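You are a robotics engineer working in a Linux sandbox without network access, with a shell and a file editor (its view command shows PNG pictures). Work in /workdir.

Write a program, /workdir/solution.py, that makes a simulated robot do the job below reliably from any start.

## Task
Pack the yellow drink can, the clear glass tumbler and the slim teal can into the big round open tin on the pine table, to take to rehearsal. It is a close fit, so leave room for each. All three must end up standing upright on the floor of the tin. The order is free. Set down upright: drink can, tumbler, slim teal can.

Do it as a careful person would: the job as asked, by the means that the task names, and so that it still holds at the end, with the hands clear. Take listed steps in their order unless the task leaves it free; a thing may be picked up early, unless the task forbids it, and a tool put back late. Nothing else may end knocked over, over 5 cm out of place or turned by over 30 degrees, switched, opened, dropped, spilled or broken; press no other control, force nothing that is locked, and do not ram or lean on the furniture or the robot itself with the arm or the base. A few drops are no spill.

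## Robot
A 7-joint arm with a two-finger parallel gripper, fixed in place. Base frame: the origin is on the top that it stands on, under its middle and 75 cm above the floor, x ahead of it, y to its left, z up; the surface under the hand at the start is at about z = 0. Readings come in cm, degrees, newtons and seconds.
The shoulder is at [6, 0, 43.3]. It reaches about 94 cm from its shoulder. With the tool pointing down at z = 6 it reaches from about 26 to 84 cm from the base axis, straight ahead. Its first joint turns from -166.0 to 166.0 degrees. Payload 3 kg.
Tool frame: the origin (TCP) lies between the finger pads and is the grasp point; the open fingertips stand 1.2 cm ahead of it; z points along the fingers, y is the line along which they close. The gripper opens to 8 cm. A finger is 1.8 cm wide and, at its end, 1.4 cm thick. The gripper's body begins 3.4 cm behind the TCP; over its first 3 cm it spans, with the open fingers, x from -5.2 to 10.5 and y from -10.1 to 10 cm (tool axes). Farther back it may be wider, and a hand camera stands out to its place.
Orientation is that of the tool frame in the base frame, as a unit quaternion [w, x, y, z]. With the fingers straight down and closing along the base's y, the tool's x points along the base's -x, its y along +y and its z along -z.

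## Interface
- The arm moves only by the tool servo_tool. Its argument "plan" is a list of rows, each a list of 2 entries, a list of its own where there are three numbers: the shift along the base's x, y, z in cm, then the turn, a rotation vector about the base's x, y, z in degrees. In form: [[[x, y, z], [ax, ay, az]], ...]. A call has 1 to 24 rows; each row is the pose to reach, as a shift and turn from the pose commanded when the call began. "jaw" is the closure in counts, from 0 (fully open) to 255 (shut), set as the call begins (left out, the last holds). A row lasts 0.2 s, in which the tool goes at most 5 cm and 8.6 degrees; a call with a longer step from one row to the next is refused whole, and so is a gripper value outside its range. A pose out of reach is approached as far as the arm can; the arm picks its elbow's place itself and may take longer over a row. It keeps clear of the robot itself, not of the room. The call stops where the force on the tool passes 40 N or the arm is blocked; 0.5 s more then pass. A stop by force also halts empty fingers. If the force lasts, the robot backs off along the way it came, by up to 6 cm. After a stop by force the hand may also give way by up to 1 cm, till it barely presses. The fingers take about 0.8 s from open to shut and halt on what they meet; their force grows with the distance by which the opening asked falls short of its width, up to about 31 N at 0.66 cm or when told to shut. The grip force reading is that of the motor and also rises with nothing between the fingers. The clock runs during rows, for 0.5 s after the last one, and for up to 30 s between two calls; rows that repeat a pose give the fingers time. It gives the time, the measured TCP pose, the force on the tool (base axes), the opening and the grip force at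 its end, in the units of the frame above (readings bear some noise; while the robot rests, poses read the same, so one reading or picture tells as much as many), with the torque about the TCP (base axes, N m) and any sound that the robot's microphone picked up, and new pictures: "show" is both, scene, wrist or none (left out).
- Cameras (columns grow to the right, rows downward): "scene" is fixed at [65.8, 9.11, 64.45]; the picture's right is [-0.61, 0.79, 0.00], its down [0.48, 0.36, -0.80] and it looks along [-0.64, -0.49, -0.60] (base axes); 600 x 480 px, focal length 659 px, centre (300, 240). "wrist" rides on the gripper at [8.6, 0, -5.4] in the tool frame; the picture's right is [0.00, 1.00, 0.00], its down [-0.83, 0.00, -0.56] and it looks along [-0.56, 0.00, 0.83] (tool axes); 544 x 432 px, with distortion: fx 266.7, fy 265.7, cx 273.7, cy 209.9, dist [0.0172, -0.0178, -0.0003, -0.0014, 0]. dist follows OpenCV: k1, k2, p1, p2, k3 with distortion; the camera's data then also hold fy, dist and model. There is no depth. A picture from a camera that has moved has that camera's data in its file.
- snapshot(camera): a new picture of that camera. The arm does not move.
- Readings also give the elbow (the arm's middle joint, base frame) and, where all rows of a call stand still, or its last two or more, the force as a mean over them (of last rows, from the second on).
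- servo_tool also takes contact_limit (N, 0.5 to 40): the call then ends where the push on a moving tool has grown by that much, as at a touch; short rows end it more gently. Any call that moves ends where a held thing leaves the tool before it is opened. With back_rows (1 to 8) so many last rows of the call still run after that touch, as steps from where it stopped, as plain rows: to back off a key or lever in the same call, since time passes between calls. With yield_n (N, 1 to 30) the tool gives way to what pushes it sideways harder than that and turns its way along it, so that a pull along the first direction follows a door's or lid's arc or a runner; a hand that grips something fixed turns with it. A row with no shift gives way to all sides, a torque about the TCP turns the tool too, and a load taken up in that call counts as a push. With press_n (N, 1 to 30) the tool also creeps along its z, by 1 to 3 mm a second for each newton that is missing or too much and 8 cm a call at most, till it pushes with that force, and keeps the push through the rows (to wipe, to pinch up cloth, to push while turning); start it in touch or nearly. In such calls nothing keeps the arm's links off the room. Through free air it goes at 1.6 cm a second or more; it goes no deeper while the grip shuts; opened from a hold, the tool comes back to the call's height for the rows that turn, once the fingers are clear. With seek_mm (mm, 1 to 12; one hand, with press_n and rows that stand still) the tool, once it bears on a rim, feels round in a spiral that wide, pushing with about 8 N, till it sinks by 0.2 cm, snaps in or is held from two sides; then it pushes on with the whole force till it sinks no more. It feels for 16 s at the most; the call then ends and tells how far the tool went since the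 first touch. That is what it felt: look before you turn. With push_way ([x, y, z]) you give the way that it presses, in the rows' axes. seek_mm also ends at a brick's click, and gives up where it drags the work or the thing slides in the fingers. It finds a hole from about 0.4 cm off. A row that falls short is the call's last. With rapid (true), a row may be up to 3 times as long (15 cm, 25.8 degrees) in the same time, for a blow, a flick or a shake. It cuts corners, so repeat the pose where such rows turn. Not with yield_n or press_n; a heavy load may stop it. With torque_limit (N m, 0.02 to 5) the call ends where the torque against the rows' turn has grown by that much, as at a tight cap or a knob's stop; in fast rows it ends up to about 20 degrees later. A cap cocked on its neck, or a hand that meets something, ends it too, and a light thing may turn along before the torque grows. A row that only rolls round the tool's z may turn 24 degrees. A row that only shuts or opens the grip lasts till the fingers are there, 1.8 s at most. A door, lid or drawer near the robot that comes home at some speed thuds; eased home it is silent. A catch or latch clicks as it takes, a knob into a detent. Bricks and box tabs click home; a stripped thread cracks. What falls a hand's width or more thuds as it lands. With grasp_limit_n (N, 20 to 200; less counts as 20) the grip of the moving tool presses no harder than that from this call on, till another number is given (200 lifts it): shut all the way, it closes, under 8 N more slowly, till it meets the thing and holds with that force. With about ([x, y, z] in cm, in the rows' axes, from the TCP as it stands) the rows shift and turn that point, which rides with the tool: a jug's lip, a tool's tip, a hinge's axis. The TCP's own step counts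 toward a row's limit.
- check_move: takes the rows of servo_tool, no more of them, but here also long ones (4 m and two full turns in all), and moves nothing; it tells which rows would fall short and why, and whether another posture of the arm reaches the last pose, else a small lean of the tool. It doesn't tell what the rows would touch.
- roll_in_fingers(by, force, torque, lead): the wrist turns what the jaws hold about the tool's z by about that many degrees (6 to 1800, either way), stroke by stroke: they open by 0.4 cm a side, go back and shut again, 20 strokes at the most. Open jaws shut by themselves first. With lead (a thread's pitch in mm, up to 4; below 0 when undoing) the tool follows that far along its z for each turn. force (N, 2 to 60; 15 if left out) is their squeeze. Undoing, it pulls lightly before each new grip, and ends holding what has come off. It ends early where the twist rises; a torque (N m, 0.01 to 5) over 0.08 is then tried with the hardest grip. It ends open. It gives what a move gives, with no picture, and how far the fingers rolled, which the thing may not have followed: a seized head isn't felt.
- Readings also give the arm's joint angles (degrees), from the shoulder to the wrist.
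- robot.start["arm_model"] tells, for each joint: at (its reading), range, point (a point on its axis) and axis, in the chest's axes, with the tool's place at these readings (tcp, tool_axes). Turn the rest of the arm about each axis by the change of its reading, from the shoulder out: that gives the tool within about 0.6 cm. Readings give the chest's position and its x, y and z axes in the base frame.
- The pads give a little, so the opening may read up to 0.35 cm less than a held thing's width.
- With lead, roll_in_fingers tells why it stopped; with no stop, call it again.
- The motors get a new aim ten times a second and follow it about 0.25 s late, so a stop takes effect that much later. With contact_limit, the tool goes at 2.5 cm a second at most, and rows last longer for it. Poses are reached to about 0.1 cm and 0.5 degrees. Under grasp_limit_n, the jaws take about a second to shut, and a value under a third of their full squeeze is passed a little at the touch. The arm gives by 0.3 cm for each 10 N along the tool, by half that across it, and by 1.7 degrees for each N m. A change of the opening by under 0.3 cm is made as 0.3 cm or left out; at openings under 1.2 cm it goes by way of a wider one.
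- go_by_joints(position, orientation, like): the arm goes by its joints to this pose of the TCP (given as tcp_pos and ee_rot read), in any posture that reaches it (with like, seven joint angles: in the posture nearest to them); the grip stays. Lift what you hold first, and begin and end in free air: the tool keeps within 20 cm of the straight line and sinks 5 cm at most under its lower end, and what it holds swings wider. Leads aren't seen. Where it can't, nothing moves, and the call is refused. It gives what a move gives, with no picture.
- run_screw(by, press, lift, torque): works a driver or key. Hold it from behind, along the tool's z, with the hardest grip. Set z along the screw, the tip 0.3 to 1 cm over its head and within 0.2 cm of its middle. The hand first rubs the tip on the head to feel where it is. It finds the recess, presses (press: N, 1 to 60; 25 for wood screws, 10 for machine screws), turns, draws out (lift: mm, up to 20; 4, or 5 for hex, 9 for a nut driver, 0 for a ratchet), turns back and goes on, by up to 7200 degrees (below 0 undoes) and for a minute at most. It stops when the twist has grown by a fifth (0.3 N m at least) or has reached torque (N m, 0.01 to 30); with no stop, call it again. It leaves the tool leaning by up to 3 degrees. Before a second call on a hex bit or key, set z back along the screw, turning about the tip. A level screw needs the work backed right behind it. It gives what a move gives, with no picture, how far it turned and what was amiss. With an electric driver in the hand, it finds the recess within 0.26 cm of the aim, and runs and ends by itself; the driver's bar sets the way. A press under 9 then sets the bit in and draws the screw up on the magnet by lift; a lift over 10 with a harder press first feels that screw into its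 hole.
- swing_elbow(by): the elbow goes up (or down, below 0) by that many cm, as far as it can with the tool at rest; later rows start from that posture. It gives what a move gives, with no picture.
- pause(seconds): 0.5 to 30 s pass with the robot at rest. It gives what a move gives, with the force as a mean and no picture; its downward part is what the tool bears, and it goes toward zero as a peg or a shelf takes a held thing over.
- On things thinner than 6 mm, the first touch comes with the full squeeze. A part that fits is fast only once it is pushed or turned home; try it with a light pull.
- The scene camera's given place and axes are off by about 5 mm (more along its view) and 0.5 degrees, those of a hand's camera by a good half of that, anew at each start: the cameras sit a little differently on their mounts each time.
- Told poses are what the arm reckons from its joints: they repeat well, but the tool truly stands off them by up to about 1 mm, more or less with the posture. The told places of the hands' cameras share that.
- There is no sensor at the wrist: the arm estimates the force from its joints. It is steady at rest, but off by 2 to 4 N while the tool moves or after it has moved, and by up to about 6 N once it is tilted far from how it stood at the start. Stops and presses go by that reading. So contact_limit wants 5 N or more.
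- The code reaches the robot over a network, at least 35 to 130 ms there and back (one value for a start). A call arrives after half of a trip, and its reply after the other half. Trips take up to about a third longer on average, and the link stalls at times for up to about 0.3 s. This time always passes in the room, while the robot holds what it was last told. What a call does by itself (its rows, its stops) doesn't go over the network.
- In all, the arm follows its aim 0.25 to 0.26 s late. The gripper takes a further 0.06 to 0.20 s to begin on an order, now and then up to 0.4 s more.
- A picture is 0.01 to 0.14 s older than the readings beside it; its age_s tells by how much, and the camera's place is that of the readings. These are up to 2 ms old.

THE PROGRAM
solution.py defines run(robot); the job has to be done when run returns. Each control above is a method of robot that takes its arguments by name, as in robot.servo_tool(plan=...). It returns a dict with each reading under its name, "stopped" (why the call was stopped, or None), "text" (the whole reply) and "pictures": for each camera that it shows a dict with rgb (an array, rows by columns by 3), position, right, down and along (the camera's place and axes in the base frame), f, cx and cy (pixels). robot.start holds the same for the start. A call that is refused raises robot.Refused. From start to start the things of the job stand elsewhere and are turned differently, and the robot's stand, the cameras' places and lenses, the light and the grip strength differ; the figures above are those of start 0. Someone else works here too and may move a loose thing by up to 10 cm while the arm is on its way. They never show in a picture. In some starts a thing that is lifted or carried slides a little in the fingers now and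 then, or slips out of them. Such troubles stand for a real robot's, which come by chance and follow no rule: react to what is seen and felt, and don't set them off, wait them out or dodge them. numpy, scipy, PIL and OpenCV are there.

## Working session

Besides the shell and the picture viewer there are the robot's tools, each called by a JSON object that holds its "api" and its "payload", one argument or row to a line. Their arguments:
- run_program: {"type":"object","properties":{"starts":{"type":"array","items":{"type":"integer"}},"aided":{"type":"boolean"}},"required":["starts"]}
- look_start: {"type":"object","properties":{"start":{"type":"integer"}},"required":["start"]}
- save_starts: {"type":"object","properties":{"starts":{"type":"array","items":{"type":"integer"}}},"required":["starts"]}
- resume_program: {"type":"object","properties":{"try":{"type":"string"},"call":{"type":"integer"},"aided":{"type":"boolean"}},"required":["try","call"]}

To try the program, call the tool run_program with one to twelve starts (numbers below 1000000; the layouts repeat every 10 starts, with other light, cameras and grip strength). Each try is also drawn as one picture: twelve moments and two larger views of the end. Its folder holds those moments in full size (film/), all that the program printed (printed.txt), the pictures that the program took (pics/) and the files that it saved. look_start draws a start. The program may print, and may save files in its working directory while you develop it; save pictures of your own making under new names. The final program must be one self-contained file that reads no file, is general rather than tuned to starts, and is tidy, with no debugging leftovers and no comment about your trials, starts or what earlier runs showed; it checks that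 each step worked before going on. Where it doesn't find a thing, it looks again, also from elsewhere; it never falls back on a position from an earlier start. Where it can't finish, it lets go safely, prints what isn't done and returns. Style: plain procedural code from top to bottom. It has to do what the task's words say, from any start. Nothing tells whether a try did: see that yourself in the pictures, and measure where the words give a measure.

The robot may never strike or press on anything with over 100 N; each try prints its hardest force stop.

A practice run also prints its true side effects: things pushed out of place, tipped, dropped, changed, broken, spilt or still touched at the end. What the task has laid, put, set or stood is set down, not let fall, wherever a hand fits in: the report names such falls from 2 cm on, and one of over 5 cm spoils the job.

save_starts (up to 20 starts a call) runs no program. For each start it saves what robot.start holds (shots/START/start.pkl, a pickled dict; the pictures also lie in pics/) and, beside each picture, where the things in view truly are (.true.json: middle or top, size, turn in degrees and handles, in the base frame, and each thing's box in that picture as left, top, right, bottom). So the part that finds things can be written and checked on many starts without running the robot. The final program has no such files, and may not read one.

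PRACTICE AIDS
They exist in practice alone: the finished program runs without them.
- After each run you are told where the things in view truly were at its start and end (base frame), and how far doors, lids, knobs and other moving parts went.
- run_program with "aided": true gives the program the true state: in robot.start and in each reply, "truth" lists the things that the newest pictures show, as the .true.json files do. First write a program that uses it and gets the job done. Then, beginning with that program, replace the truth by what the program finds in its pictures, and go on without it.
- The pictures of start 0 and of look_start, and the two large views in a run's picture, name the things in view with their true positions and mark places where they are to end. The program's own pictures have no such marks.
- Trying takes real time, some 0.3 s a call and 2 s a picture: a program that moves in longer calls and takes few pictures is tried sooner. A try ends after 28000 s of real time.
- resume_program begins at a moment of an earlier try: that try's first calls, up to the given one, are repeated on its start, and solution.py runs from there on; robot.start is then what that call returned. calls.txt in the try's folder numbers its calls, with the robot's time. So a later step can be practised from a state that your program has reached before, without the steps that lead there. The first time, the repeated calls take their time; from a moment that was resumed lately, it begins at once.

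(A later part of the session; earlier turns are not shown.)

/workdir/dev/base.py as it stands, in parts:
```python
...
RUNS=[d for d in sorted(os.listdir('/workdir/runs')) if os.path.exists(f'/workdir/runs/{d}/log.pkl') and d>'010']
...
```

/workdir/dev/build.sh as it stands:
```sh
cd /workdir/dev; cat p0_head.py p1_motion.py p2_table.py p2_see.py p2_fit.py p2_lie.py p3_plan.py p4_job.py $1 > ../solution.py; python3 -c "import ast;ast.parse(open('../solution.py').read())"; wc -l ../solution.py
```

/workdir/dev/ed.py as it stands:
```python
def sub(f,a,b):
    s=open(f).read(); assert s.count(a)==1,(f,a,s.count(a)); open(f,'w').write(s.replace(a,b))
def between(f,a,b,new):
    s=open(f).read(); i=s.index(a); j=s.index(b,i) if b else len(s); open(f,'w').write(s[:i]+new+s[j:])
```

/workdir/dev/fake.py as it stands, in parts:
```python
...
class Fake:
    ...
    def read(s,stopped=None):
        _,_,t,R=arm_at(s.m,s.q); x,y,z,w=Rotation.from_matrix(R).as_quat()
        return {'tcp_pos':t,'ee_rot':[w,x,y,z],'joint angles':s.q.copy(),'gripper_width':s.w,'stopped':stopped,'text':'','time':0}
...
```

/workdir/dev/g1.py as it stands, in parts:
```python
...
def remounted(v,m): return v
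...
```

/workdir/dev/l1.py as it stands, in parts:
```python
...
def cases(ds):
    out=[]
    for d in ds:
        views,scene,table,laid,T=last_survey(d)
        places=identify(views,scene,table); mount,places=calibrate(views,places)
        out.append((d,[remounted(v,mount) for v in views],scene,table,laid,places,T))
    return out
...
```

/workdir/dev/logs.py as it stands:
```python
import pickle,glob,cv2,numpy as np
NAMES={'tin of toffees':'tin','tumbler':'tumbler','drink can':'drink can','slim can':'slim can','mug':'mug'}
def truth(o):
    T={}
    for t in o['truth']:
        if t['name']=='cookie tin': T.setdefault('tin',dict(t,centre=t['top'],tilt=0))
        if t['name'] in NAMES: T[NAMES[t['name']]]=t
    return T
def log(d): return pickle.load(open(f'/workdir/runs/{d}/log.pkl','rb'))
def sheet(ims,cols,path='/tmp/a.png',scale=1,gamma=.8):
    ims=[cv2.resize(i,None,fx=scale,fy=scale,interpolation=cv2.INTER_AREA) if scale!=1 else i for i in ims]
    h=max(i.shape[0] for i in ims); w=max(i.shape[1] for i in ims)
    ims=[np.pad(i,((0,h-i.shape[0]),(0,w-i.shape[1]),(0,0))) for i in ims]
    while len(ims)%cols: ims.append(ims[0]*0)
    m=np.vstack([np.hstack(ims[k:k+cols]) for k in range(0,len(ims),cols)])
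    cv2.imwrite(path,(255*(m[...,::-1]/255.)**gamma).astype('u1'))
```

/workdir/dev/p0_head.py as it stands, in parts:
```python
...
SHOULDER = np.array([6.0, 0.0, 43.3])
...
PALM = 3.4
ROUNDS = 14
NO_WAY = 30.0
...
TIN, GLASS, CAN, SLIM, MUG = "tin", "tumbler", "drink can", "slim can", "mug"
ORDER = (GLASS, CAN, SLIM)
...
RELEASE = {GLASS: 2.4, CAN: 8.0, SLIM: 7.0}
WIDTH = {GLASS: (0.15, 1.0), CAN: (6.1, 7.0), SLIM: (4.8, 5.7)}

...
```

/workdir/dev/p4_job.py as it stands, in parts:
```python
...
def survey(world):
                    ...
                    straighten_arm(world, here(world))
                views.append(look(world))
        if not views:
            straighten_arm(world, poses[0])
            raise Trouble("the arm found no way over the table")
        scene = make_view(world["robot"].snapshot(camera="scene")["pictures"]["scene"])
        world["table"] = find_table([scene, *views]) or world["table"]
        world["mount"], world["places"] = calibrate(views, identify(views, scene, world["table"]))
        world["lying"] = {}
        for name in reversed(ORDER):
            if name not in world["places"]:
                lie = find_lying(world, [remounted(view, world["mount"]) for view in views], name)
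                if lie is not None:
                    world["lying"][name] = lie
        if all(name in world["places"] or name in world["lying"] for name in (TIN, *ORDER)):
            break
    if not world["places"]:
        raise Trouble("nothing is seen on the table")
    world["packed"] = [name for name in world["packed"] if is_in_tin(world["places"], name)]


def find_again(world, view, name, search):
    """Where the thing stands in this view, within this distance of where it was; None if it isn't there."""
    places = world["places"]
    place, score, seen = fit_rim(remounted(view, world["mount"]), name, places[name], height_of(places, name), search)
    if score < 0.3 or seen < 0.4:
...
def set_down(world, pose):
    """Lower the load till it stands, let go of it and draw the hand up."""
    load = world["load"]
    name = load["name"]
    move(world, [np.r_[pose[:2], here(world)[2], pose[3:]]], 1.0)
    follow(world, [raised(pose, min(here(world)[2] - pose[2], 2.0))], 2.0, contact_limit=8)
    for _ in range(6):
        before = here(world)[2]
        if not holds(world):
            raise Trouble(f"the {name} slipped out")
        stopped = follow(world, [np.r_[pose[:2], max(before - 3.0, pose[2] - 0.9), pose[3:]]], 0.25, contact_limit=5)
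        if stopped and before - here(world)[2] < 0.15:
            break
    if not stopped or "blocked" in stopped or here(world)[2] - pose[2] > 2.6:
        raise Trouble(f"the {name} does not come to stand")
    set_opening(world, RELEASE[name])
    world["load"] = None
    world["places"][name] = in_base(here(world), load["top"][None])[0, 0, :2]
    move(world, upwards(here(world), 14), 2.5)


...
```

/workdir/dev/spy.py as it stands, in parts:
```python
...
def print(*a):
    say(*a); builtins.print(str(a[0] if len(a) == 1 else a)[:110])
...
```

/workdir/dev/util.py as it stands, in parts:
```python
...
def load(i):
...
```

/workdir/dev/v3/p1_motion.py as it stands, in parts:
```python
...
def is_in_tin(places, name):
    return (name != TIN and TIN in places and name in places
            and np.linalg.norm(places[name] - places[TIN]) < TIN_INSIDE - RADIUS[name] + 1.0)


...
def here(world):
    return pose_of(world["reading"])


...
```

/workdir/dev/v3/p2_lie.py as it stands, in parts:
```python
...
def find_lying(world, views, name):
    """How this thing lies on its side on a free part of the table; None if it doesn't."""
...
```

```bash
cd /workdir/dev && cat > force.py <<'EOF'


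# ---- development only: push first, then drag, then stand up
COUNT = {}
_su, _ro, _do = stand_up, righting_options, dragging_options
def stand_up(world, name):
    COUNT[name] = COUNT.get(name, 0) + 1
    world['real'] = world
    return _su(world, name)
def righting_options(world, name):
    return [] if COUNT[name] < 3 and world['real'] is world else _ro(world, name)
def dragging_options(world, name):
    return [] if COUNT[name] < 2 else _do(world, name)
EOF
sh build.sh "force.py spy.py"
```

```text
1309 ../solution.py
```

{"api": "resume_program", "payload": {
  "try": "031_start105",
  "call": 87
}}

```text
start 105: the program ran to its end; ended at 1120 s after 595 calls; force stops 0; side effects: none; picture: runs/041_start105/film.png
truly, at the start (base frame, cm): drink can middle [25.1, 35.4, 5.8], turned -34.0 degrees; cookie tin top [36.1, 7.7, 0.4], turned 98.0 degrees; tumbler middle [47.9, 54.8, 4.6], turned -132.0 degrees; slim can middle [70.4, 56.1, 6.7], turned -45.0 degrees; tin of toffees middle [36.1, 7.7, 3.8], turned 98.0 degrees
truly, at the end (base frame, cm): drink can middle [31.8, 6.8, 6.2], turned -160.0 degrees; cookie tin top [36.1, 7.7, 0.4], turned 98.0 degrees; tumbler middle [39.0, 10.8, 5.0], turned -3.0 degrees; slim can middle [38.1, 3.3, 7.1], turned 0.0 degrees; tin of toffees middle [36.1, 7.7, 3.8], turned 98.0 degrees
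Trying again: the fallen tumbler had to be moved into the open
Trying again: the fallen tumbler had to be moved into the open
Trying again: no way to stand the drink can up
Trying again: the fallen drink can had to be moved into the open
Trying again: the drink can slipped out
Trying again: the drink can slipped out
Trying again: the drink can slipped out
Trying again: the drink can slipped out
Trying again: the drink can slipped out
Trying again: the fallen slim can had to be moved into the open
Trying again: the fallen slim can had to be moved into the open
```

{"api": "resume_program", "payload": {
  "try": "031_start108",
  "call": 90
}}

```text
start 108: the program ran to its end; ended at 795 s after 372 calls; force stops 0; side effects: none; picture: runs/042_start108/film.png
truly, at the start (base frame, cm): drink can middle [41.7, 50.4, 5.8], turned -162.0 degrees; cookie tin top [42.5, 13.9, 0.4], turned 74.0 degrees; tumbler middle [48.0, 35.6, 4.6], turned 127.0 degrees; slim can middle [55.1, 28.7, 6.7], turned -45.0 degrees; tin of toffees middle [42.5, 13.9, 3.8], turned 74.0 degrees
truly, at the end (base frame, cm): drink can middle [43.4, 9.0, 6.2], turned 1.0 degrees; cookie tin top [42.5, 13.9, 0.4], turned 74.0 degrees; tumbler middle [40.3, 16.8, 5.0], turned -68.0 degrees; slim can middle [47.6, 14.5, 7.1], turned -7.0 degrees; tin of toffees middle [42.5, 13.9, 3.8], turned 74.0 degrees
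Trying again: the fallen tumbler had to be moved into the open
Trying again: the fallen tumbler had to be moved into the open
Trying again: the fallen drink can had to be moved into the open
Trying again: the fallen drink can had to be moved into the open
Trying again: no way to stand the slim can up
Trying again: the fallen slim can had to be moved into the open
```

```bash
cd /workdir/runs; for d in 041_start105 042_start108; do echo $d; grep -v "  check\|set_down\|let_go\|^survey\|go_by" $d/notes.txt | sed 's/places.*\] {/lying {/' | cut -c1-190; done
```

```text
041_start105
   lying {'slim can': [40.1, 29.1, 147.5], 'drink can': [59.9, 14.0, 104.0], 'tumbler': [57.6, 43.6, 121.0]}
stand_up ['tumbler'] call 39 t 194.3 cpu 0.3 [61.0, 37.9, 5.0, 121.1, 0.4, -0.0] w 0.0 [19.0, 58.0, 16.0, 91.0, -26.0, 34.0, -71.0]
Trying again: the fallen tumbler had to be moved into the open
   lying {'slim can': [40.1, 29.1, 148.5], 'drink can': [60.0, 14.0, 105.0], 'tumbler': [63.7, 33.4, 122.5]}
stand_up ['tumbler'] call 76 t 274.1 cpu 9.3 [57.0, 26.8, 4.7, -57.5, 0.2, 0.1] w 7.53 [28.0, 46.0, 0.0, 115.0, 0.0, 19.0, 85.0]
Trying again: the fallen tumbler had to be moved into the open
   lying {'slim can': [40.2, 29.1, 148.5], 'drink can': [59.9, 14.0, 104.0], 'tumbler': [57.4, 27.3, 121.5]}
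stand_up ['tumbler'] call 118 t 351.8 cpu 1.8 [54.9, 30.1, 22.8, 221.5, -34.8, -3.2] w 2.43 [-4.0, 55.0, 52.0, 86.0, -40.0, 97.0, -165.0]
pick_up ['tumbler'] call 125 t 367.5 cpu 0.1 [60.4, 25.4, 6.8, 58.2, 0.1, -3.2] w 0.35 [5.0, 48.0, 18.0, 109.0, -24.0, 29.0, -19.0]
carry [] call 131 t 373.1 cpu 0.7 [40.3, 7.4, 16.1, 23.3, -0.0, -3.5] w 0.32 [-16.0, 8.0, 25.0, 163.0, -1.0, 10.0, -13.0]
stand_up ['drink can'] call 142 t 391.0 cpu 0.2 [40.4, 7.5, 21.2, 23.3, -0.0, -3.0] w 0.0 [-18.0, -5.0, 32.0, 164.0, 16.0, 21.0, -24.0]
Trying again: no way to stand the drink can up
   lying {'slim can': [40.1, 29.1, 147.5], 'drink can': [59.9, 14.0, 104.0]}
stand_up ['drink can'] call 179 t 464.1 cpu 10.1 [57.2, 26.7, 3.9, -76.3, -0.1, 0.2] w 6.51 [34.0, 48.0, -6.0, 113.0, 12.0, 19.0, 96.0]
Trying again: the fallen drink can had to be moved into the open
   lying {'slim can': [40.1, 29.0, 148.5], 'drink can': [57.1, 27.0, 103.5]}
stand_up ['drink can'] call 221 t 538.5 cpu 1.0 [57.1, 26.8, 24.1, 53.6, -35.0, -0.1] w 7.99 [-23.0, 30.0, 41.0, 137.0, -37.0, -8.0, -6.0]
pick_up ['drink can'] call 227 t 548.4 cpu 0.1 [57.3, 27.1, 9.6, 47.7, 27.7, 0.0] w 6.56 [5.0, 55.0, 30.0, 91.0, -34.0, 71.0, 3.0]
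    233 servo_tool pack/carry 551.5 [52.08, 23.06, 16.88] [0.4, -0.1, 1.1] 0.86 stopped in row 6: the held thing left the tool; the commanded pose is now the measured one  
carry [] call 233 t 551.5 cpu 0.6 [52.1, 23.1, 16.9, 42.2, 27.7, -0.2] w 0.86 [-3.0, 38.0, 33.0, 111.0, -28.0, 68.0, 5.0]
Trying again: the drink can slipped out
   lying {'slim can': [40.1, 29.0, 148.5], 'drink can': [61.0, 34.4, 60.0]}
stand_up ['drink can'] call 277 t 627.1 cpu 2.8 [60.9, 34.3, 24.3, 170.4, 74.8, -0.4] w 7.99 [37.0, 31.0, 6.0, 120.0, -118.0, 61.0, -29.0]
pick_up ['drink can'] call 284 t 640.1 cpu 0.1 [61.3, 34.4, 9.6, 51.8, 27.9, -0.0] w 6.53 [23.0, 64.0, 17.0, 67.0, -24.0, 79.0, -7.0]
    290 servo_tool pack/carry 643.3 [56.21, 29.38, 14.81] [0.1, -0.2, 0.6] 0.0 stopped in row 6: the held thing left the tool; the commanded pose is now the measured one  
carry [] call 290 t 643.3 cpu 0.8 [56.2, 29.4, 14.8, 39.0, 27.8, 0.3] w 0.0 [16.0, 46.0, 18.0, 93.0, -17.0, 72.0, 3.0]
Trying again: the drink can slipped out
   lying {'slim can': [40.1, 29.1, 147.5]}
pick_up ['drink can'] call 325 t 696.1 cpu 0.1 [60.8, 33.9, 9.6, 51.4, 28.1, 0.1] w 6.53 [24.0, 62.0, 14.0, 70.0, -21.0, 77.0, -7.0]
    331 servo_tool pack/carry 700.1 [50.88, 23.74, 16.85] [2.0, -0.3, 0.3] 0.46 stopped in row 9: the held thing left the tool; the commanded pose is now the measured one  
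carry [] call 331 t 700.1 cpu 0.8 [50.9, 23.7, 16.8, 25.7, 28.0, -0.2] w 0.46 [13.0, 33.0, 16.0, 112.0, -8.0, 64.0, 8.0]
Trying again: the drink can slipped out
   lying {'slim can': [40.1, 29.1, 147.5]}
pick_up ['drink can'] call 365 t 750.6 cpu 0.1 [54.4, 28.1, 9.6, 49.9, 28.3, -0.1] w 6.56 [12.0, 50.0, 23.0, 97.0, -28.0, 67.0, 0.0]
    371 servo_tool pack/carry 753.7 [53.16, 26.7, 16.66] [0.0, 0.9, 0.0] 0.0 stopped in row 5: the held thing left the tool; the commanded pose is now the measured one  
carry [] call 371 t 753.7 cpu 0.7 [53.2, 26.7, 16.7, 43.4, 28.1, 0.0] w 0.0 [9.0, 40.0, 25.0, 104.0, -22.0, 70.0, 2.0]
Trying again: the drink can slipped out
   lying {'slim can': [40.1, 29.1, 147.5]}
pick_up ['drink can'] call 406 t 805.5 cpu 0.1 [54.8, 27.9, 9.7, 49.7, 28.1, 0.3] w 6.56 [20.0, 49.0, 14.0, 97.0, -21.0, 64.0, -4.0]
    412 servo_tool pack/carry 808.3 [54.07, 23.08, 14.08] [1.4, -0.2, 0.5] 0.0 stopped in row 5: the held thing left the tool; the commanded pose is now the measured one  
carry [] call 412 t 808.3 cpu 0.7 [54.1, 23.1, 14.1, 38.1, 27.9, 0.2] w 0.0 [14.0, 39.0, 14.0, 106.0, -15.0, 64.0, -1.0]
Trying again: the drink can slipped out
   lying {'slim can': [40.1, 29.1, 147.5]}
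pick_up ['drink can'] call 446 t 858.9 cpu 0.1 [55.1, 27.7, 9.7, 49.2, 27.7, -0.1] w 6.56 [13.0, 50.0, 21.0, 96.0, -27.0, 66.0, -1.0]
carry [] call 452 t 864.4 cpu 0.7 [32.0, 6.8, 21.0, 20.1, 27.6, -0.1] w 6.56 [-7.0, -5.0, 24.0, 161.0, -0.0, 51.0, -4.0]
stand_up ['slim can'] call 470 t 897.8 cpu 0.4 [39.7, 29.4, 2.6, 147.2, -0.2, -0.3] w 0.0 [13.0, 45.0, 17.0, 131.0, -66.0, 13.0, -57.0]
Trying again: the fallen slim can had to be moved into the open
   lying {'slim can': [46.1, 25.4, 147.5]}
stand_up ['slim can'] call 507 t 975.7 cpu 11.5 [40.8, 41.6, 3.2, 147.7, 0.3, -0.0] w 5.21 [38.0, 47.0, 9.0, 119.0, -25.0, 16.0, -79.0]
Trying again: the fallen slim can had to be moved into the open
   lying {'slim can': [45.1, 39.0, 147.5]}
stand_up ['slim can'] call 549 t 1051.7 cpu 3.3 [45.0, 39.0, 25.6, 247.4, -45.2, 0.2] w 7.02 [13.0, 54.0, 51.0, 83.0, -40.0, 109.0, -175.0]
pick_up ['slim can'] call 556 t 1067.2 cpu 0.1 [45.1, 38.8, 11.1, 65.2, 19.9, -0.3] w 5.24 [29.0, 42.0, 18.0, 108.0, -24.0, 53.0, -3.0]
carry [] call 562 t 1075.5 cpu 0.6 [38.2, 3.2, 24.7, -64.3, 20.1, 0.1] w 4.86 [-2.0, -12.0, 2.0, 163.0, 28.0, 42.0, 41.0]
   lying {}
042_start108
   lying {'slim can': [60.5, 24.1, 85.0], 'drink can': [43.3, 43.6, 126.5], 'tumbler': [25.7, 30.3, 38.0]}
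stand_up ['tumbler'] call 38 t 188.1 cpu 0.3 [27.2, 31.5, 6.0, 38.1, 15.3, -0.5] w 0.0 [36.0, 33.0, 14.0, 144.0, -14.0, 19.0, 24.0]
Trying again: the fallen tumbler had to be moved into the open
   lying {'slim can': [60.5, 24.2, 85.0], 'drink can': [43.3, 43.6, 127.5], 'tumbler': [31.9, 35.2, 39.0]}
stand_up ['tumbler'] call 74 t 259.0 cpu 7.1 [24.2, 26.9, 4.7, 83.5, 0.0, -0.2] w 7.54 [67.0, 38.0, -21.0, 154.0, -54.0, -16.0, 20.0]
Trying again: the fallen tumbler had to be moved into the open
   lying {'slim can': [60.5, 24.1, 85.0], 'drink can': [43.3, 43.6, 126.5], 'tumbler': [25.4, 26.8, 82.5]}
stand_up ['tumbler'] call 117 t 341.1 cpu 7.6 [28.0, 23.9, 22.6, 220.4, -41.1, 3.4] w 2.41 [-21.0, 21.0, 64.0, 141.0, -11.0, 71.0, -164.0]
pick_up ['tumbler'] call 124 t 355.6 cpu 0.1 [29.2, 26.8, 6.8, 93.7, 0.3, -3.3] w 0.49 [37.0, 30.0, 3.0, 153.0, -35.0, -1.0, -19.0]
carry [] call 130 t 359.5 cpu 0.6 [42.9, 14.3, 16.1, 46.6, -0.1, -3.3] w 0.49 [-3.0, 13.0, 21.0, 155.0, -6.0, 15.0, -23.0]
stand_up ['drink can'] call 147 t 392.2 cpu 0.4 [46.5, 39.2, 3.3, -53.6, -0.4, -0.3] w 0.0 [51.0, 48.0, -5.0, 116.0, 12.0, 16.0, 90.0]
Trying again: the fallen drink can had to be moved into the open
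   lying {'slim can': [60.5, 24.2, 85.0], 'drink can': [50.5, 33.9, 126.0]}
stand_up ['drink can'] call 184 t 476.2 cpu 14.0 [36.0, 38.8, 3.9, -54.0, -0.2, 0.2] w 6.5 [60.0, 42.0, -4.0, 131.0, 18.0, 8.0, 93.0]
Trying again: the fallen drink can had to be moved into the open
   lying {'slim can': [60.5, 24.2, 85.0], 'drink can': [35.6, 38.9, 126.5]}
stand_up ['drink can'] call 226 t 551.1 cpu 3.9 [35.7, 38.9, 24.1, 226.7, -45.0, 0.1] w 8.0 [6.0, 49.0, 55.0, 100.0, -25.0, 97.0, -153.0]
pick_up ['drink can'] call 233 t 565.0 cpu 0.1 [35.6, 38.7, 9.3, 72.5, 20.2, 0.2] w 6.55 [37.0, 37.0, 16.0, 121.0, -24.0, 45.0, -0.0]
carry [] call 239 t 570.8 cpu 0.6 [43.4, 9.2, 20.7, 93.6, 20.0, 0.0] w 6.55 [11.0, 3.0, 7.0, 153.0, -37.0, 34.0, -43.0]
stand_up ['slim can'] call 250 t 587.9 cpu 0.2 [43.4, 9.1, 23.8, 93.8, 20.4, 0.5] w 0.0 [11.0, -2.0, 8.0, 154.0, -33.0, 38.0, -47.0]
Trying again: no way to stand the slim can up
   lying {'slim can': [60.5, 24.2, 85.0]}
stand_up ['slim can'] call 286 t 662.7 cpu 14.2 [42.0, 35.9, 3.2, -50.1, 0.0, -0.1] w 5.22 [51.0, 44.0, -3.0, 127.0, 14.0, 9.0, 85.0]
Trying again: the fallen slim can had to be moved into the open
   lying {'slim can': [41.9, 35.9, 129.0]}
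stand_up ['slim can'] call 327 t 735.8 cpu 4.9 [41.9, 35.8, 25.5, 78.7, -35.0, 0.0] w 7.02 [-31.0, 29.0, 61.0, 149.0, -37.0, -6.0, -18.0]
pick_up ['slim can'] call 333 t 744.8 cpu 0.1 [42.1, 36.2, 11.0, 65.0, -0.3, 0.2] w 5.25 [11.0, 36.0, 28.0, 129.0, -45.0, 24.0, 12.0]
carry [] call 337 t 750.1 cpu 0.9 [47.7, 14.7, 24.6, 24.5, 0.0, 0.1] w 5.25 [-20.0, 2.0, 39.0, 149.0, -3.0, 30.0, -3.0]
   lying {}
```

```bash
cd /workdir/dev && cat base.py && cat > g5.py <<'EOF'
exec(open('/workdir/dev/base.py').read())
import collections
rows=[]
for d in RUNS:
    if d[:3] in ('029','030','031') or d<'011': continue
    try: L=log(d)
    except Exception: continue
    cur=None; R=[]
    for t,o in L:
        ld=o.get('load')
        if ld and 'carry' in t and 'axis' in ld:
            if cur is None or cur[0] is not ld and np.abs(cur[0]['top']-ld['top']).max()>1e-9:
                cur=[ld,False,o['gripper_width']]; R.append(cur)
            if 'left the tool' in (o.get('stopped') or '') or o['gripper_width']<WIDTH[ld['name']][0]: cur[1]=True
    for ld,s,w in R: rows.append((d,ld['name'],round(float(np.degrees(np.arcsin(ld['axis'][0])))),round(float(ld['top']@ld['axis']),1),s,any(x[1] for x in R)))
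c=collections.defaultdict(lambda:[0,0,0])
for d,n,l,dep,s,a in rows:
    k=(n,0 if abs(l)<15 else 25 if abs(l)<32 else 40); c[k][0]+=s; c[k][1]+=1; c[k][2]+=a
for k in sorted(c): print(k,'slips %d of %d (%d in starts with a slip)'%tuple(c[k]))
by=collections.defaultdict(list)
for d,n,l,dep,s,a in rows:
    if a: by[d].append('%s%d%s'%(n[0],l,'X' if s else ''))
for d in by: print(d,' '.join(by[d]))
EOF
python3 g5.py
```

```text
for f in ('p0_head','p1_motion','p2_table','p2_see','p2_fit','p2_lie','p3_plan','p4_job'): exec(compile(open(f'/workdir/dev/{f}.py').read(),f,'exec'))
from logs import *
import os,sys,collections
np.set_printoptions(suppress=True,linewidth=200)
RUNS=[d for d in sorted(os.listdir('/workdir/runs')) if os.path.exists(f'/workdir/runs/{d}/log.pkl') and d>'010']
def surveys(d):
    """lists of readings, one per survey, with the truth known by then"""
    out=[];cur=[];T={}
    for t,o in log(d):
        if o.get('pictures') and 'truth' in o and not t.startswith('survey'):
            if cur: out.append((cur,dict(T))); cur=[]
        if 'truth' in o and o.get('pictures'): T.update(truth(o))
        if t=='survey/look': cur.append(o)
    if cur: out.append((cur,dict(T)))
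    return out
('drink can', 0) slips 11 of 65 (30 in starts with a slip)
('drink can', 25) slips 8 of 16 (13 in starts with a slip)
('drink can', 40) slips 2 of 25 (5 in starts with a slip)
('slim can', 0) slips 7 of 61 (20 in starts with a slip)
('slim can', 25) slips 5 of 25 (12 in starts with a slip)
('slim can', 40) slips 1 of 8 (3 in starts with a slip)
('tumbler', 0) slips 2 of 85 (25 in starts with a slip)
011_start32 t0 d0X d0 s28
011_start33 t0 d46X
012_start43 t0 d46 s0X s0X s0
012_start44 t0 d0X d0 s0
012_start45 t0X t0 d10X s28 d10
012_start46 t0 d0X d0 s35
012_start50 t0 d41X d41 s0
014_start51 t0 d0 s28X s0X s0
014_start55 t0 d0X d0 s28
014_start61 t0 d0 s20X s0
015_start65 t0 d0X d0 s28X s28X s28
015_start68 t0 d0X s0 d0 d0 d0 d0 d0 d0 d0 d0X
026_start324 t0 d0X d0X d0 s0
026_start358 t0 d20 s0X s0
026_start68 t0 d0 s0X s0
026_start77 t0 d20X d20X d20 s0
027_start86 t0X d0X d0 s28
027_start88 t0 d20 s0X s0
027_start89 t0 d46 s0X s0
033_start105 t0 d20 s20X s20
038_start86 t0 d0 s35X s35
039_start1007 d20X t0 t0 s0
041_start105 t0 d28X d28X d28X d28X d28X d28 s20
```

```bash
cd /workdir/dev && cat > g6.py <<'EOF'
exec(open('/workdir/dev/base.py').read())
for d in RUNS:
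    if d[:3] in ('029','030','031'): continue
    try: L=log(d)
    except Exception: continue
    seq=[]
    for k,(t,o) in enumerate(L):
        ld=o.get('load')
        if ld and 'gripper_width' in o and ld['name']!=GLASS and 'set_opening' not in t and 'let_go' not in t and 'free_hand' not in t:
            w=o['gripper_width']; full={CAN:6.55,SLIM:5.25}[ld['name']]
            if 0.9<w<full-0.12: seq.append('%s %s %.2f z%.1f %s'%(t.split('/')[-1],ld['name'][:2],w,o['tcp_pos'][2],(o.get('stopped') or '')[17:40]))
        if ld and ld['name']==GLASS and 'gripper_width' in o and 'set_opening' not in t and 'let_go' not in t and not 0.28<o['gripper_width']<0.6: seq.append('%s tu %.2f'%(t.split('/')[-1],o['gripper_width']))
    if seq: print(d,seq[:7])
EOF
python3 g6.py
```

```text
011_start32 ['carry dr 0.99 z15.6  the held thing left th']
011_start33 ['carry dr 2.56 z20.4  the held thing left th']
012_start33 ['set_down dr 5.89 z12.5 ']
012_start45 ['carry tu 0.00']
014_start61 ['carry sl 4.52 z15.2 ']
026_start77 ['carry dr 2.83 z16.5  the held thing left th']
027_start86 ['carry tu 0.00']
041_start105 ['carry sl 4.86 z15.1 ', 'carry sl 4.86 z24.7 ', 'look sl 4.86 z24.7 ', 'set_down sl 4.86 z24.6 ', 'set_down sl 4.86 z14.1  the force on the tool ', 'set_down sl 4.86 z14.1  the force on the tool ']
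```

```bash
cd /workdir/runs; grep -v "  check" 014_start61/notes.txt | cut -c1-200 | sed -n '8,30p'; grep -v "  check" 012_start33/notes.txt | cut -c1-200 | head -30
```

```text
pick_up ['drink can'] call 50 t 65.6 cpu 0.1 [53.7, 38.2, 15.1, 58.7, 0.2, 0.0] w 8.0 [26.0, 37.0, 13.0, 112.0, -14.0, 33.0, -11.0]
Trying again: the drink can is no longer where it was
free_hand [] call 52 t 68.6 cpu 0.0 [53.7, 38.2, 26.0, 58.7, 0.2, 0.0] w 8.0 [23.0, 24.0, 16.0, 114.0, -10.0, 44.0, -14.0]
survey [] call 78 t 96.9 cpu 3.7 [29.0, 22.2, 37.0, 130.2, 36.4, -0.1] w 8.0 [30.0, -34.0, 31.0, 160.0, -21.0, 62.0, -63.0]
   places {'tin': [43.1, 22.2], 'drink can': [59.0, 29.7], 'slim can': [76.0, 43.7], 'mug': [90.8, 52.6], 'tumbler': [45.4, 19.2]} ['tumbler'] [ 0.08  0.06 -0.06  0.07 -0.24  0.27] {}
pick_up ['drink can'] call 84 t 111.1 cpu 0.1 [59.1, 29.8, 9.1, 49.0, 0.3, 0.0] w 6.57 [16.0, 45.0, 12.0, 110.0, -19.0, 28.0, -7.0]
carry [] call 90 t 117.0 cpu 0.8 [38.9, 24.0, 20.4, -18.3, -0.0, 0.1] w 6.57 [34.0, 5.0, 2.0, 155.0, -0.0, 21.0, 55.0]
    94 servo_tool pack/set_down 126.1 [38.89, 24.07, 9.5] [0.3, -0.7, -3.5] 6.57 stopped in row 11: the force on the tool changed by as much as was asked; the commanded po  
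    95 servo_tool pack/set_down 127.2 [38.89, 24.05, 9.5] [0.0, -0.8, -3.5] 6.57 stopped in row 3: the force on the tool changed by as much as was asked; the commanded pos  
set_down [] call 97 t 130.4 cpu 0.0 [38.9, 24.0, 23.5, -18.8, -0.0, 0.2] w 7.96 [36.0, -1.0, 0.0, 155.0, -0.0, 26.0, 55.0]
pick_up ['slim can'] call 105 t 145.9 cpu 0.1 [76.2, 43.7, 11.1, 201.9, 20.1, -0.3] w 5.22 [19.0, 74.0, 23.0, 56.0, -40.0, 36.0, -151.0]
    111 servo_tool pack/carry 150.9 [65.18, 44.98, 15.06] [0.4, -0.4, -0.8] 0.0 stopped in row 1: the held thing left the tool; the commanded pose is now the measured one  
carry [] call 111 t 150.9 cpu 0.8 [65.2, 45.0, 15.1, 145.0, 20.1, -0.1] w 0.0 [34.0, 55.0, 9.0, 78.0, -37.0, 48.0, -81.0]
Trying again: the slim can slipped out
free_hand [] call 113 t 154.2 cpu 0.0 [65.2, 45.0, 26.0, 145.0, 20.1, -0.1] w 2.39 [32.0, 44.0, 12.0, 81.0, -34.0, 55.0, -85.0]
survey [] call 139 t 184.6 cpu 3.9 [29.0, 22.2, 37.0, 130.3, 36.0, -0.0] w 7.96 [41.0, -31.0, 20.0, 159.0, -27.0, 64.0, -58.0]
   places {'tin': [43.1, 22.2], 'drink can': [38.8, 24.1], 'slim can': [65.7, 45.4], 'mug': [90.8, 52.7], 'tumbler': [45.4, 19.2]} ['tumbler', 'drink can'] [ 0.03  0.06 -0.07  0.05 -0.15  0.31] {}
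pick_up ['slim can'] call 145 t 198.9 cpu 0.1 [65.8, 45.5, 11.0, 57.2, -0.1, -0.1] w 5.22 [31.0, 63.0, 9.0, 68.0, -11.0, 50.0, -15.0]
carry [] call 150 t 203.5 cpu 0.6 [45.4, 26.9, 24.7, 54.3, 0.1, -0.1] w 5.22 [20.0, 7.0, 14.0, 142.0, -3.0, 32.0, -18.0]
    154 servo_tool pack/set_down 213.3 [45.3, 26.85, 11.5] [-0.2, -0.2, -3.4] 5.22 stopped in row 11: the force on the tool changed by as much as was asked; the commanded po  
    155 servo_tool pack/set_down 214.3 [45.34, 26.84, 11.5] [0.0, -0.8, -2.5] 5.22 stopped in row 2: the force on the tool changed by as much as was asked; the commanded pos  
set_down [] call 157 t 217.4 cpu 0.0 [45.4, 26.8, 25.5, 54.3, 0.1, -0.1] w 7.01 [19.0, 6.0, 15.0, 142.0, -2.0, 33.0, -18.0]
survey [] call 184 t 246.8 cpu 3.4 [29.1, 22.2, 37.0, 130.2, 35.8, -0.0] w 8.0 [31.0, -34.0, 30.0, 160.0, -21.0, 62.0, -63.0]
survey [] call 26 t 29.2 cpu 2.8 [32.2, 18.9, 36.9, 128.6, 36.0, 0.1] w 8.0 [34.0, -33.0, 19.0, 161.0, -29.0, 61.0, -62.0]
   places {'tin': [56.0, 10.9], 'drink can': [22.0, 8.1], 'slim can': [39.3, 27.7], 'mug': [85.4, 35.2], 'tumbler': [31.3, 20.3]} [] [ 0.08 -0.13  0.02  0.06  0.14  0.18] {}
pick_up ['tumbler'] call 32 t 42.7 cpu 0.1 [34.5, 18.5, 7.7, 58.8, 0.1, -3.5] w 0.48 [25.0, 27.0, 8.0, 159.0, 9.0, -4.0, -36.0]
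carry [] call 39 t 51.0 cpu 0.6 [56.7, 8.4, 17.7, -59.1, -0.1, -3.8] w 0.48 [20.0, 21.0, -9.0, 136.0, 13.0, 20.0, 58.0]
    43 servo_tool pack/set_down 59.7 [56.69, 8.42, 8.07] [-0.8, -1.3, -1.0] 0.48 stopped in row 11: the force on the tool changed by as much as was asked; the commanded po  
    44 servo_tool pack/set_down 61.0 [56.67, 8.43, 8.07] [-0.3, -0.3, -0.5] 0.48 stopped in row 4: the force on the tool changed by as much as was asked; the commanded pos  
set_down [] call 46 t 64.2 cpu 0.0 [56.6, 8.4, 22.0, -59.1, 0.3, -3.4] w 2.37 [22.0, 14.0, -12.0, 137.0, 10.0, 26.0, 61.0]
pick_up ['drink can'] call 54 t 77.9 cpu 0.1 [22.0, 8.3, 10.2, 27.0, 45.9, -0.0] w 6.53 [21.0, 22.0, 5.0, 159.0, -3.0, 44.0, 3.0]
carry [] call 61 t 86.3 cpu 1.6 [51.8, 9.3, 22.3, 151.2, 45.7, 0.5] w 6.5 [22.0, 8.0, -7.0, 147.0, -110.0, 31.0, -32.0]
set_down [] call 64 t 92.9 cpu 0.0 [51.7, 9.2, 12.5, 151.5, 46.1, -0.1] w 5.89 [25.0, 26.0, -7.0, 140.0, -122.0, 35.0, -14.0]
Trying again: the drink can slipped out
free_hand [] call 66 t 96.2 cpu 0.0 [51.7, 9.2, 26.0, 151.5, 46.1, -0.1] w 7.39 [25.0, 2.0, -10.0, 149.0, -103.0, 30.0, -41.0]
survey [] call 92 t 126.8 cpu 2.7 [32.7, 18.5, 37.0, 130.1, 36.0, 0.2] w 8.0 [38.0, -32.0, 13.0, 162.0, -33.0, 61.0, -62.0]
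   places {'tin': [56.0, 10.9], 'drink can': [51.7, 9.2], 'slim can': [39.3, 27.7], 'mug': [85.4, 35.2], 'tumbler': [59.8, 10.3]} ['tumbler'] [ 0.11 -0.13 -0.04  0.01  0.12  0.25] {}
pick_up ['drink can'] call 99 t 142.4 cpu 0.7 [51.6, 9.2, 9.9, 201.3, 19.9, -0.1] w 6.56 [16.0, 35.0, -12.0, 146.0, -30.0, -23.0, -164.0]
carry [] call 105 t 144.9 cpu 0.5 [51.7, 9.4, 13.5, 196.7, 19.9, -0.0] w 6.53 [17.0, 27.0, -12.0, 149.0, -29.0, -18.0, -160.0]
    109 servo_tool pack/set_down 151.3 [51.66, 9.55, 9.87] [-0.2, -1.6, -0.9] 6.53 stopped in row 11: the force on the tool changed by as much as was asked; the commanded po  
    110 servo_tool pack/set_down 152.6 [51.68, 9.48, 9.86] [0.2, -2.0, -1.0] 6.53 stopped in row 3: the force on the tool changed by as much as was asked; the commanded pos  
set_down [] call 112 t 155.9 cpu 0.0 [51.7, 9.5, 23.9, 196.8, 20.0, -0.3] w 8.0 [-27.0, 7.0, 33.0, 155.0, -27.0, -0.0, -165.0]
pick_up ['slim can'] call 120 t 169.2 cpu 0.1 [39.5, 27.8, 11.0, 59.3, -0.2, -0.0] w 5.25 [28.0, 26.0, 8.0, 146.0, -20.0, 9.0, -5.0]
carry [] call 125 t 173.1 cpu 0.4 [54.6, 15.9, 25.4, 98.3, 0.2, 0.1] w 5.25 [-1.0, 11.0, 19.0, 135.0, -6.0, 35.0, -76.0]
    129 servo_tool pack/set_down 183.4 [54.51, 15.97, 11.43] [0.0, -1.0, -1.0] 5.25 stopped in row 11: the force on the tool changed by as much as was asked; the commanded po  
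    130 servo_tool pack/set_down 184.6 [54.54, 15.98, 11.43] [-0.5, -1.4, -0.3] 5.25 stopped in row 3: the force on the tool changed by as much as was asked; the commanded pos  
set_down [] call 132 t 187.9 cpu 0.0 [54.4, 16.0, 25.5, 97.7, -0.2, 0.2] w 6.94 [-2.0, 10.0, 19.0, 136.0, -6.0, 35.0, -75.0]
    137 go_by_joints survey/straighten_arm 194.7 [35.59, 15.72, 33.99] [-0.8, 1.0, 1.1] 7.94   [30.5, -7.9, 1.8, 140.4, -7.3, 81.9, -10.0]
survey [] call 160 t 220.0 cpu 2.9 [32.7, 18.5, 36.9, 130.3, 36.0, -0.1] w 7.94 [36.0, -33.0, 16.0, 162.0, -32.0, 60.0, -63.0]
   places {'tin': [56.0, 10.9], 'drink can': [51.7, 9.5], 'slim can': [54.3, 15.9], 'mug': [85.4, 35.1], 'tumbler': [59.7, 10.3]} ['tumbler', 'drink can', 'slim can'] [ 0.14 -0.22 -0.03 -0.07  0.09  0
```

```bash
cd /workdir/dev && python3 - <<'EOF'
from ed import *
sub('p0_head.py','WIDTH = {GLASS: (0.15, 1.0), CAN: (6.1, 7.0), SLIM: (4.8, 5.7)}','''# The openings at which a thing is in the fingers; a can may have slid to its neck.
WIDTH = {GLASS: (0.15, 1.0), CAN: (5.0, 7.0), SLIM: (3.8, 5.7)}''')
sub('p0_head.py','ROUNDS = 14','ROUNDS = 18')
sub('p4_job.py','here(world)[2] - pose[2] > 2.6','here(world)[2] - pose[2] > 3.8')
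between('p4_job.py','''        world["lying"] = {}
''','''    if not world["places"]:''','''        if all(name in world["places"] for name in (TIN, *ORDER)):
            break
''')
sub('p4_job.py','''    world["packed"] = [name for name in world["packed"] if is_in_tin(world["places"], name)]
''','''    world["packed"] = [name for name in world["packed"] if is_in_tin(world["places"], name)]
    world["lying"], views = {}, [remounted(view, world["mount"]) for view in views]
    for name in reversed(ORDER):
        lie = None if name in world["places"] else find_lying(world, views, name)
        if lie is not None:
            world["lying"][name] = lie
''')
EOF
cat ly.py l5.py
```

```text
exec(open('/workdir/dev/base.py').read())
import re,ast
def last_survey(d):
    L=log(d); notes=open(f'/workdir/runs/{d}/notes.txt').read()
    m=re.search(r'ALL LAID (\d+)',notes); n=int(m.group(1)) if m else 0
    R=[o for t,o in L if t.endswith('survey/look') and o['call']>n]
    S=[o for t,o in L if t.endswith('survey') and o.get('pictures') and o['call']>n]
    if not m: R=R[-13:]; S=S[-2:]
    T={}
    for t,o in L:
        if 'truth' in o and o.get('pictures'): T.update(truth(o))
    laid={k:ast.literal_eval(v) for k,v in re.findall(r'LAID ([a-z ]+) (\[.*\])',notes)}
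    if d=='027_start86': laid={GLASS:[56.9,38.8,-55]}
    laid={k:np.r_[T[k]['centre'][:2],v[2]] for k,v in laid.items() if T[k]['tilt']>70}
    for k in ORDER:
        if k not in laid and T[k]['tilt']>70: laid[k]=np.r_[T[k]['centre'][:2],np.nan]
    views=[make_view(o['pictures']['wrist'],own_parts(o,None)) for o in R]
    scene=make_view(S[0]['pictures']['scene'])
    return views,scene,find_table([scene,*views]),laid,T
exec(open('/workdir/dev/l1.py').read())
import time
C=pickle.load(open('/tmp/cases.pkl','rb'))
for d,views,scene,table,laid,places,T in C[int(sys.argv[1])::2]:
    places={k:v for k,v in places.items() if np.linalg.norm(v-SHOULDER[:2])>10}
    W={'table':table,'places':places,'lying':{}}
    for name in (CAN,SLIM,GLASS):
        t=time.time()
        lie,score,col=find_lying(W,views[:8],name)
        s=''
        if name in laid:
            e=lie-laid[name]; e[2]=(e[2]+180)%360-180
            s='err %s'%e.round(1); W['lying'][name]=laid[name]
            l2,s2,c2=find_lying(W,views[:8],name); s+='  next %.2f %.2f'%(s2,c2)
        print(d,name,'LIES' if name in laid else 'none','%.2f col %.2f'%(score,col),s,lie.round(0),'%.1fs'%(time.time()-t),flush=True)
```

```bash
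cd /workdir/dev && cat > l6.py <<'EOF'
exec(open('/workdir/dev/ly.py').read())
import time,pickle
C=pickle.load(open('/tmp/cases.pkl','rb'))
_f=fit_lie
def fit_lie(*a):
    r=_f(*a); SC.append(r[1]); return r
for d,views,scene,table,laid,places,T in C[int(sys.argv[1])::2]:
    places={k:v for k,v in places.items() if np.linalg.norm(v-SHOULDER[:2])>10}
    W={'table':table,'places':places,'lying':{}}
    for name in (SLIM,CAN,GLASS):
        t=time.time(); SC=[]
        lie=find_lying(W,views,name); s=''
        if name in laid and lie is not None:
            e=lie-laid[name]; e[2]=(e[2]+180)%360-180
            s='err %s'%e.round(1); W['lying'][name]=laid[name]
            s+=' next %s'%(find_lying(W,views,name),)
        print(d,len(views),name,'LIES' if name in laid else 'none','FOUND' if lie is not None else '-',np.round(SC,2),s,'%.1fs'%(time.time()-t),flush=True)
EOF
(python3 l6.py 0 > /tmp/l6a.txt 2>&1 &); python3 l6.py 1 > /tmp/l6b.txt 2>&1; sleep 15; cat /tmp/l6a.txt /tmp/l6b.txt
```

```text
030_start100 13 slim can LIES FOUND [0.32 0.1 ] err [-0.  -0.1  0.6] next None 10.6s
030_start100 13 drink can LIES FOUND [0.28 0.08] err [-0.   0.  -0.9] next None 10.9s
030_start100 13 tumbler LIES FOUND [0.21 0.1 ] err [-0.1  0.   0.4] next None 8.0s
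030_start102 13 slim can LIES FOUND [0.31 0.09] err [ 0. -0.  0.] next None 10.8s
030_start102 13 drink can LIES FOUND [0.3  0.11] err [-0.   0.  -0.1] next None 10.9s
030_start102 13 tumbler LIES FOUND [0.24 0.07] err [-0.2 -0.1 -1.2] next None 8.1s
031_start104 13 slim can LIES FOUND [0.28 0.11] err [-0.1  0.1 -0.1] next None 12.0s
031_start104 13 drink can LIES FOUND [0.27 0.09] err [0. 0. 0.] next None 11.8s
031_start104 13 tumbler LIES FOUND [0.24 0.12] err [ 0.1  0.  -0.9] next None 8.6s
031_start106 13 slim can none - [0.09]  5.5s
031_start106 13 drink can LIES FOUND [0.24 0.09] err [ 0. -0.  0.] next None 10.7s
031_start106 13 tumbler none - [0.1]  3.9s
031_start108 13 slim can LIES FOUND [0.27 0.11] err [ 0.  -0.2  0.2] next None 11.0s
031_start108 13 drink can LIES FOUND [0.27 0.12] err [-0.1  0.2 -0.6] next None 10.5s
031_start108 13 tumbler LIES FOUND [0.19 0.1 ] err [-0.2  0.1 -1.3] next None 7.9s
031_start110 13 slim can LIES FOUND [0.3 0.1] err [ 0.  -0.  -0.4] next None 11.5s
031_start110 13 drink can LIES FOUND [0.3  0.08] err [-0.1  0.   0. ] next None 11.2s
031_start110 13 tumbler none - [0.11]  4.5s
031_start114 13 slim can LIES FOUND [0.3  0.11] err [ 0.1 -0.   0.1] next None 11.5s
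031_start114 13 drink can none - [0.1]  5.3s
031_start114 13 tumbler LIES FOUND [0.24 0.11] err [-0.   0.2  0.1] next None 7.6s
030_start101 13 slim can none - [0.1]  5.4s
030_start101 13 drink can none - [0.09]  5.1s
030_start101 13 tumbler LIES FOUND [0.26 0.1 ] err [ 0.  -0.1  0.7] next None 8.3s
030_start103 13 slim can LIES FOUND [0.3 0.1] err [ 0.  -0.   0.6] next None 11.3s
030_start103 13 drink can none - [0.08]  5.7s
030_start103 13 tumbler none - [0.11]  4.2s
031_start105 13 slim can LIES FOUND [0.29 0.08] err [-0.  -0.   1.8] next None 11.3s
031_start105 13 drink can LIES FOUND [0.23 0.1 ] err [ 0.1  0.  -0.5] next None 11.0s
031_start105 13 tumbler LIES FOUND [0.25 0.07] err [-0.1 -0.1 -0.7] next None 8.4s
031_start107 13 slim can LIES FOUND [0.21 0.1 ] err [-0.  -0.   0.5] next None 12.2s
031_start107 13 drink can LIES FOUND [0.26 0.1 ] err [-0.1  0.1  0.4] next None 11.1s
031_start107 13 tumbler LIES FOUND [0.2  0.11] err [-0.1 -0.   0.8] next None 8.6s
031_start109 13 slim can LIES FOUND [0.28 0.1 ] err [-0.1  0.  -0.6] next None 11.2s
031_start109 13 drink can none - [0.07]  5.3s
031_start109 13 tumbler LIES FOUND [0.22 0.11] err [-0.1 -0.   0. ] next None 8.3s
031_start112 13 slim can LIES FOUND [0.29 0.1 ] err [ 0.1  0.  -0.4] next None 10.4s
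031_start112 13 drink can LIES FOUND [0.3  0.09] err [ 0.1  0.  -0.4] next None 10.4s
031_start112 13 tumbler LIES FOUND [0.26 0.08] err [-0.  -0.   0.1] next None 7.9s
031_start116 13 slim can LIES FOUND [0.28 0.08] err [-0.   0.1  0.3] next None 11.1s
031_start116 13 drink can LIES FOUND [0.26 0.08] err [ 0.  -0.1  0.3] next None 11.0s
031_start116 13 tumbler none - [0.1]  4.1s
```

```bash
cd /workdir/dev && sh build.sh && awk 'length>120{print FILENAME": "FNR": "length}' p0_head.py p1_motion.py p2_*.py p3_plan.py p4_job.py; python3 - <<'EOF'
import ast,re,builtins
s=open('/workdir/solution.py').read(); t=ast.parse(s)
defs=[n.name for n in t.body if isinstance(n,(ast.FunctionDef,ast.ClassDef))]
for n in t.body:
    if isinstance(n,ast.Assign):
        for x in ast.walk(n.targets[0]):
            if isinstance(x,ast.Name): defs.append(x.id)
loads=[x.id for x in ast.walk(t) if isinstance(x,ast.Name) and isinstance(x.ctx,ast.Load)]
print('unused',[d for d in defs if d not in loads])
stores={x.id for x in ast.walk(t) if isinstance(x,ast.Name) and isinstance(x.ctx,ast.Store)}|{a.arg for x in ast.walk(t) if isinstance(x,ast.arguments) for a in x.args+x.kwonlyargs+[y for y in (x.vararg,x.kwarg) if y]}|{x.name for x in ast.walk(t) if isinstance(x,ast.FunctionDef)}|set(defs)|{'np','cv2','itertools','ndimage','least_squares','Rotation','trouble'}
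print('undefined',{l for l in loads if l not in stores and not hasattr(builtins,l)})
for f in ast.walk(t):
    if isinstance(f,ast.FunctionDef):
        st={x.id for x in ast.walk(f) if isinstance(x,ast.Name) and isinstance(x.ctx,ast.Store)}|{a.arg for a in f.args.args}
        ld={x.id for x in ast.walk(f) if isinstance(x,ast.Name) and isinstance(x.ctx,ast.Load)}
        if st-ld-{'_'}: print(f.name,st-ld-{'_'})
print([m.start() for m in re.finditer(r'\n\n\n\n',s)], [s[m.start():m.end()+30] for m in re.finditer(r'[^\n]\n\n?(def |# ---)',s)])
EOF
grep -n "say(\|print(\|open(" ../solution.py
```

```text
1251 ../solution.py
p2_lie.py: 60: 121
unused ['run']
undefined set()
[] ['y\n\ndef heading(angle):\n    return np.', 'g\n\ndef here(world):\n    return pose_o', 'g\n\ndef project(camera, points):\n    "', 's\n\ndef yaws_at(point, step=10):\n    r', ')\n# ---------------------------------', 's\n\ndef look(world):\n    """The hand c', 's\n\ndef holds(world):\n    """Whether t']
1224:        print("Not done: the table is not found, so nothing is packed.")
1245:            print(f"Trying again: {trouble}")
1251:            print(f"Not done: the {name} does not stand in the tin.")
```

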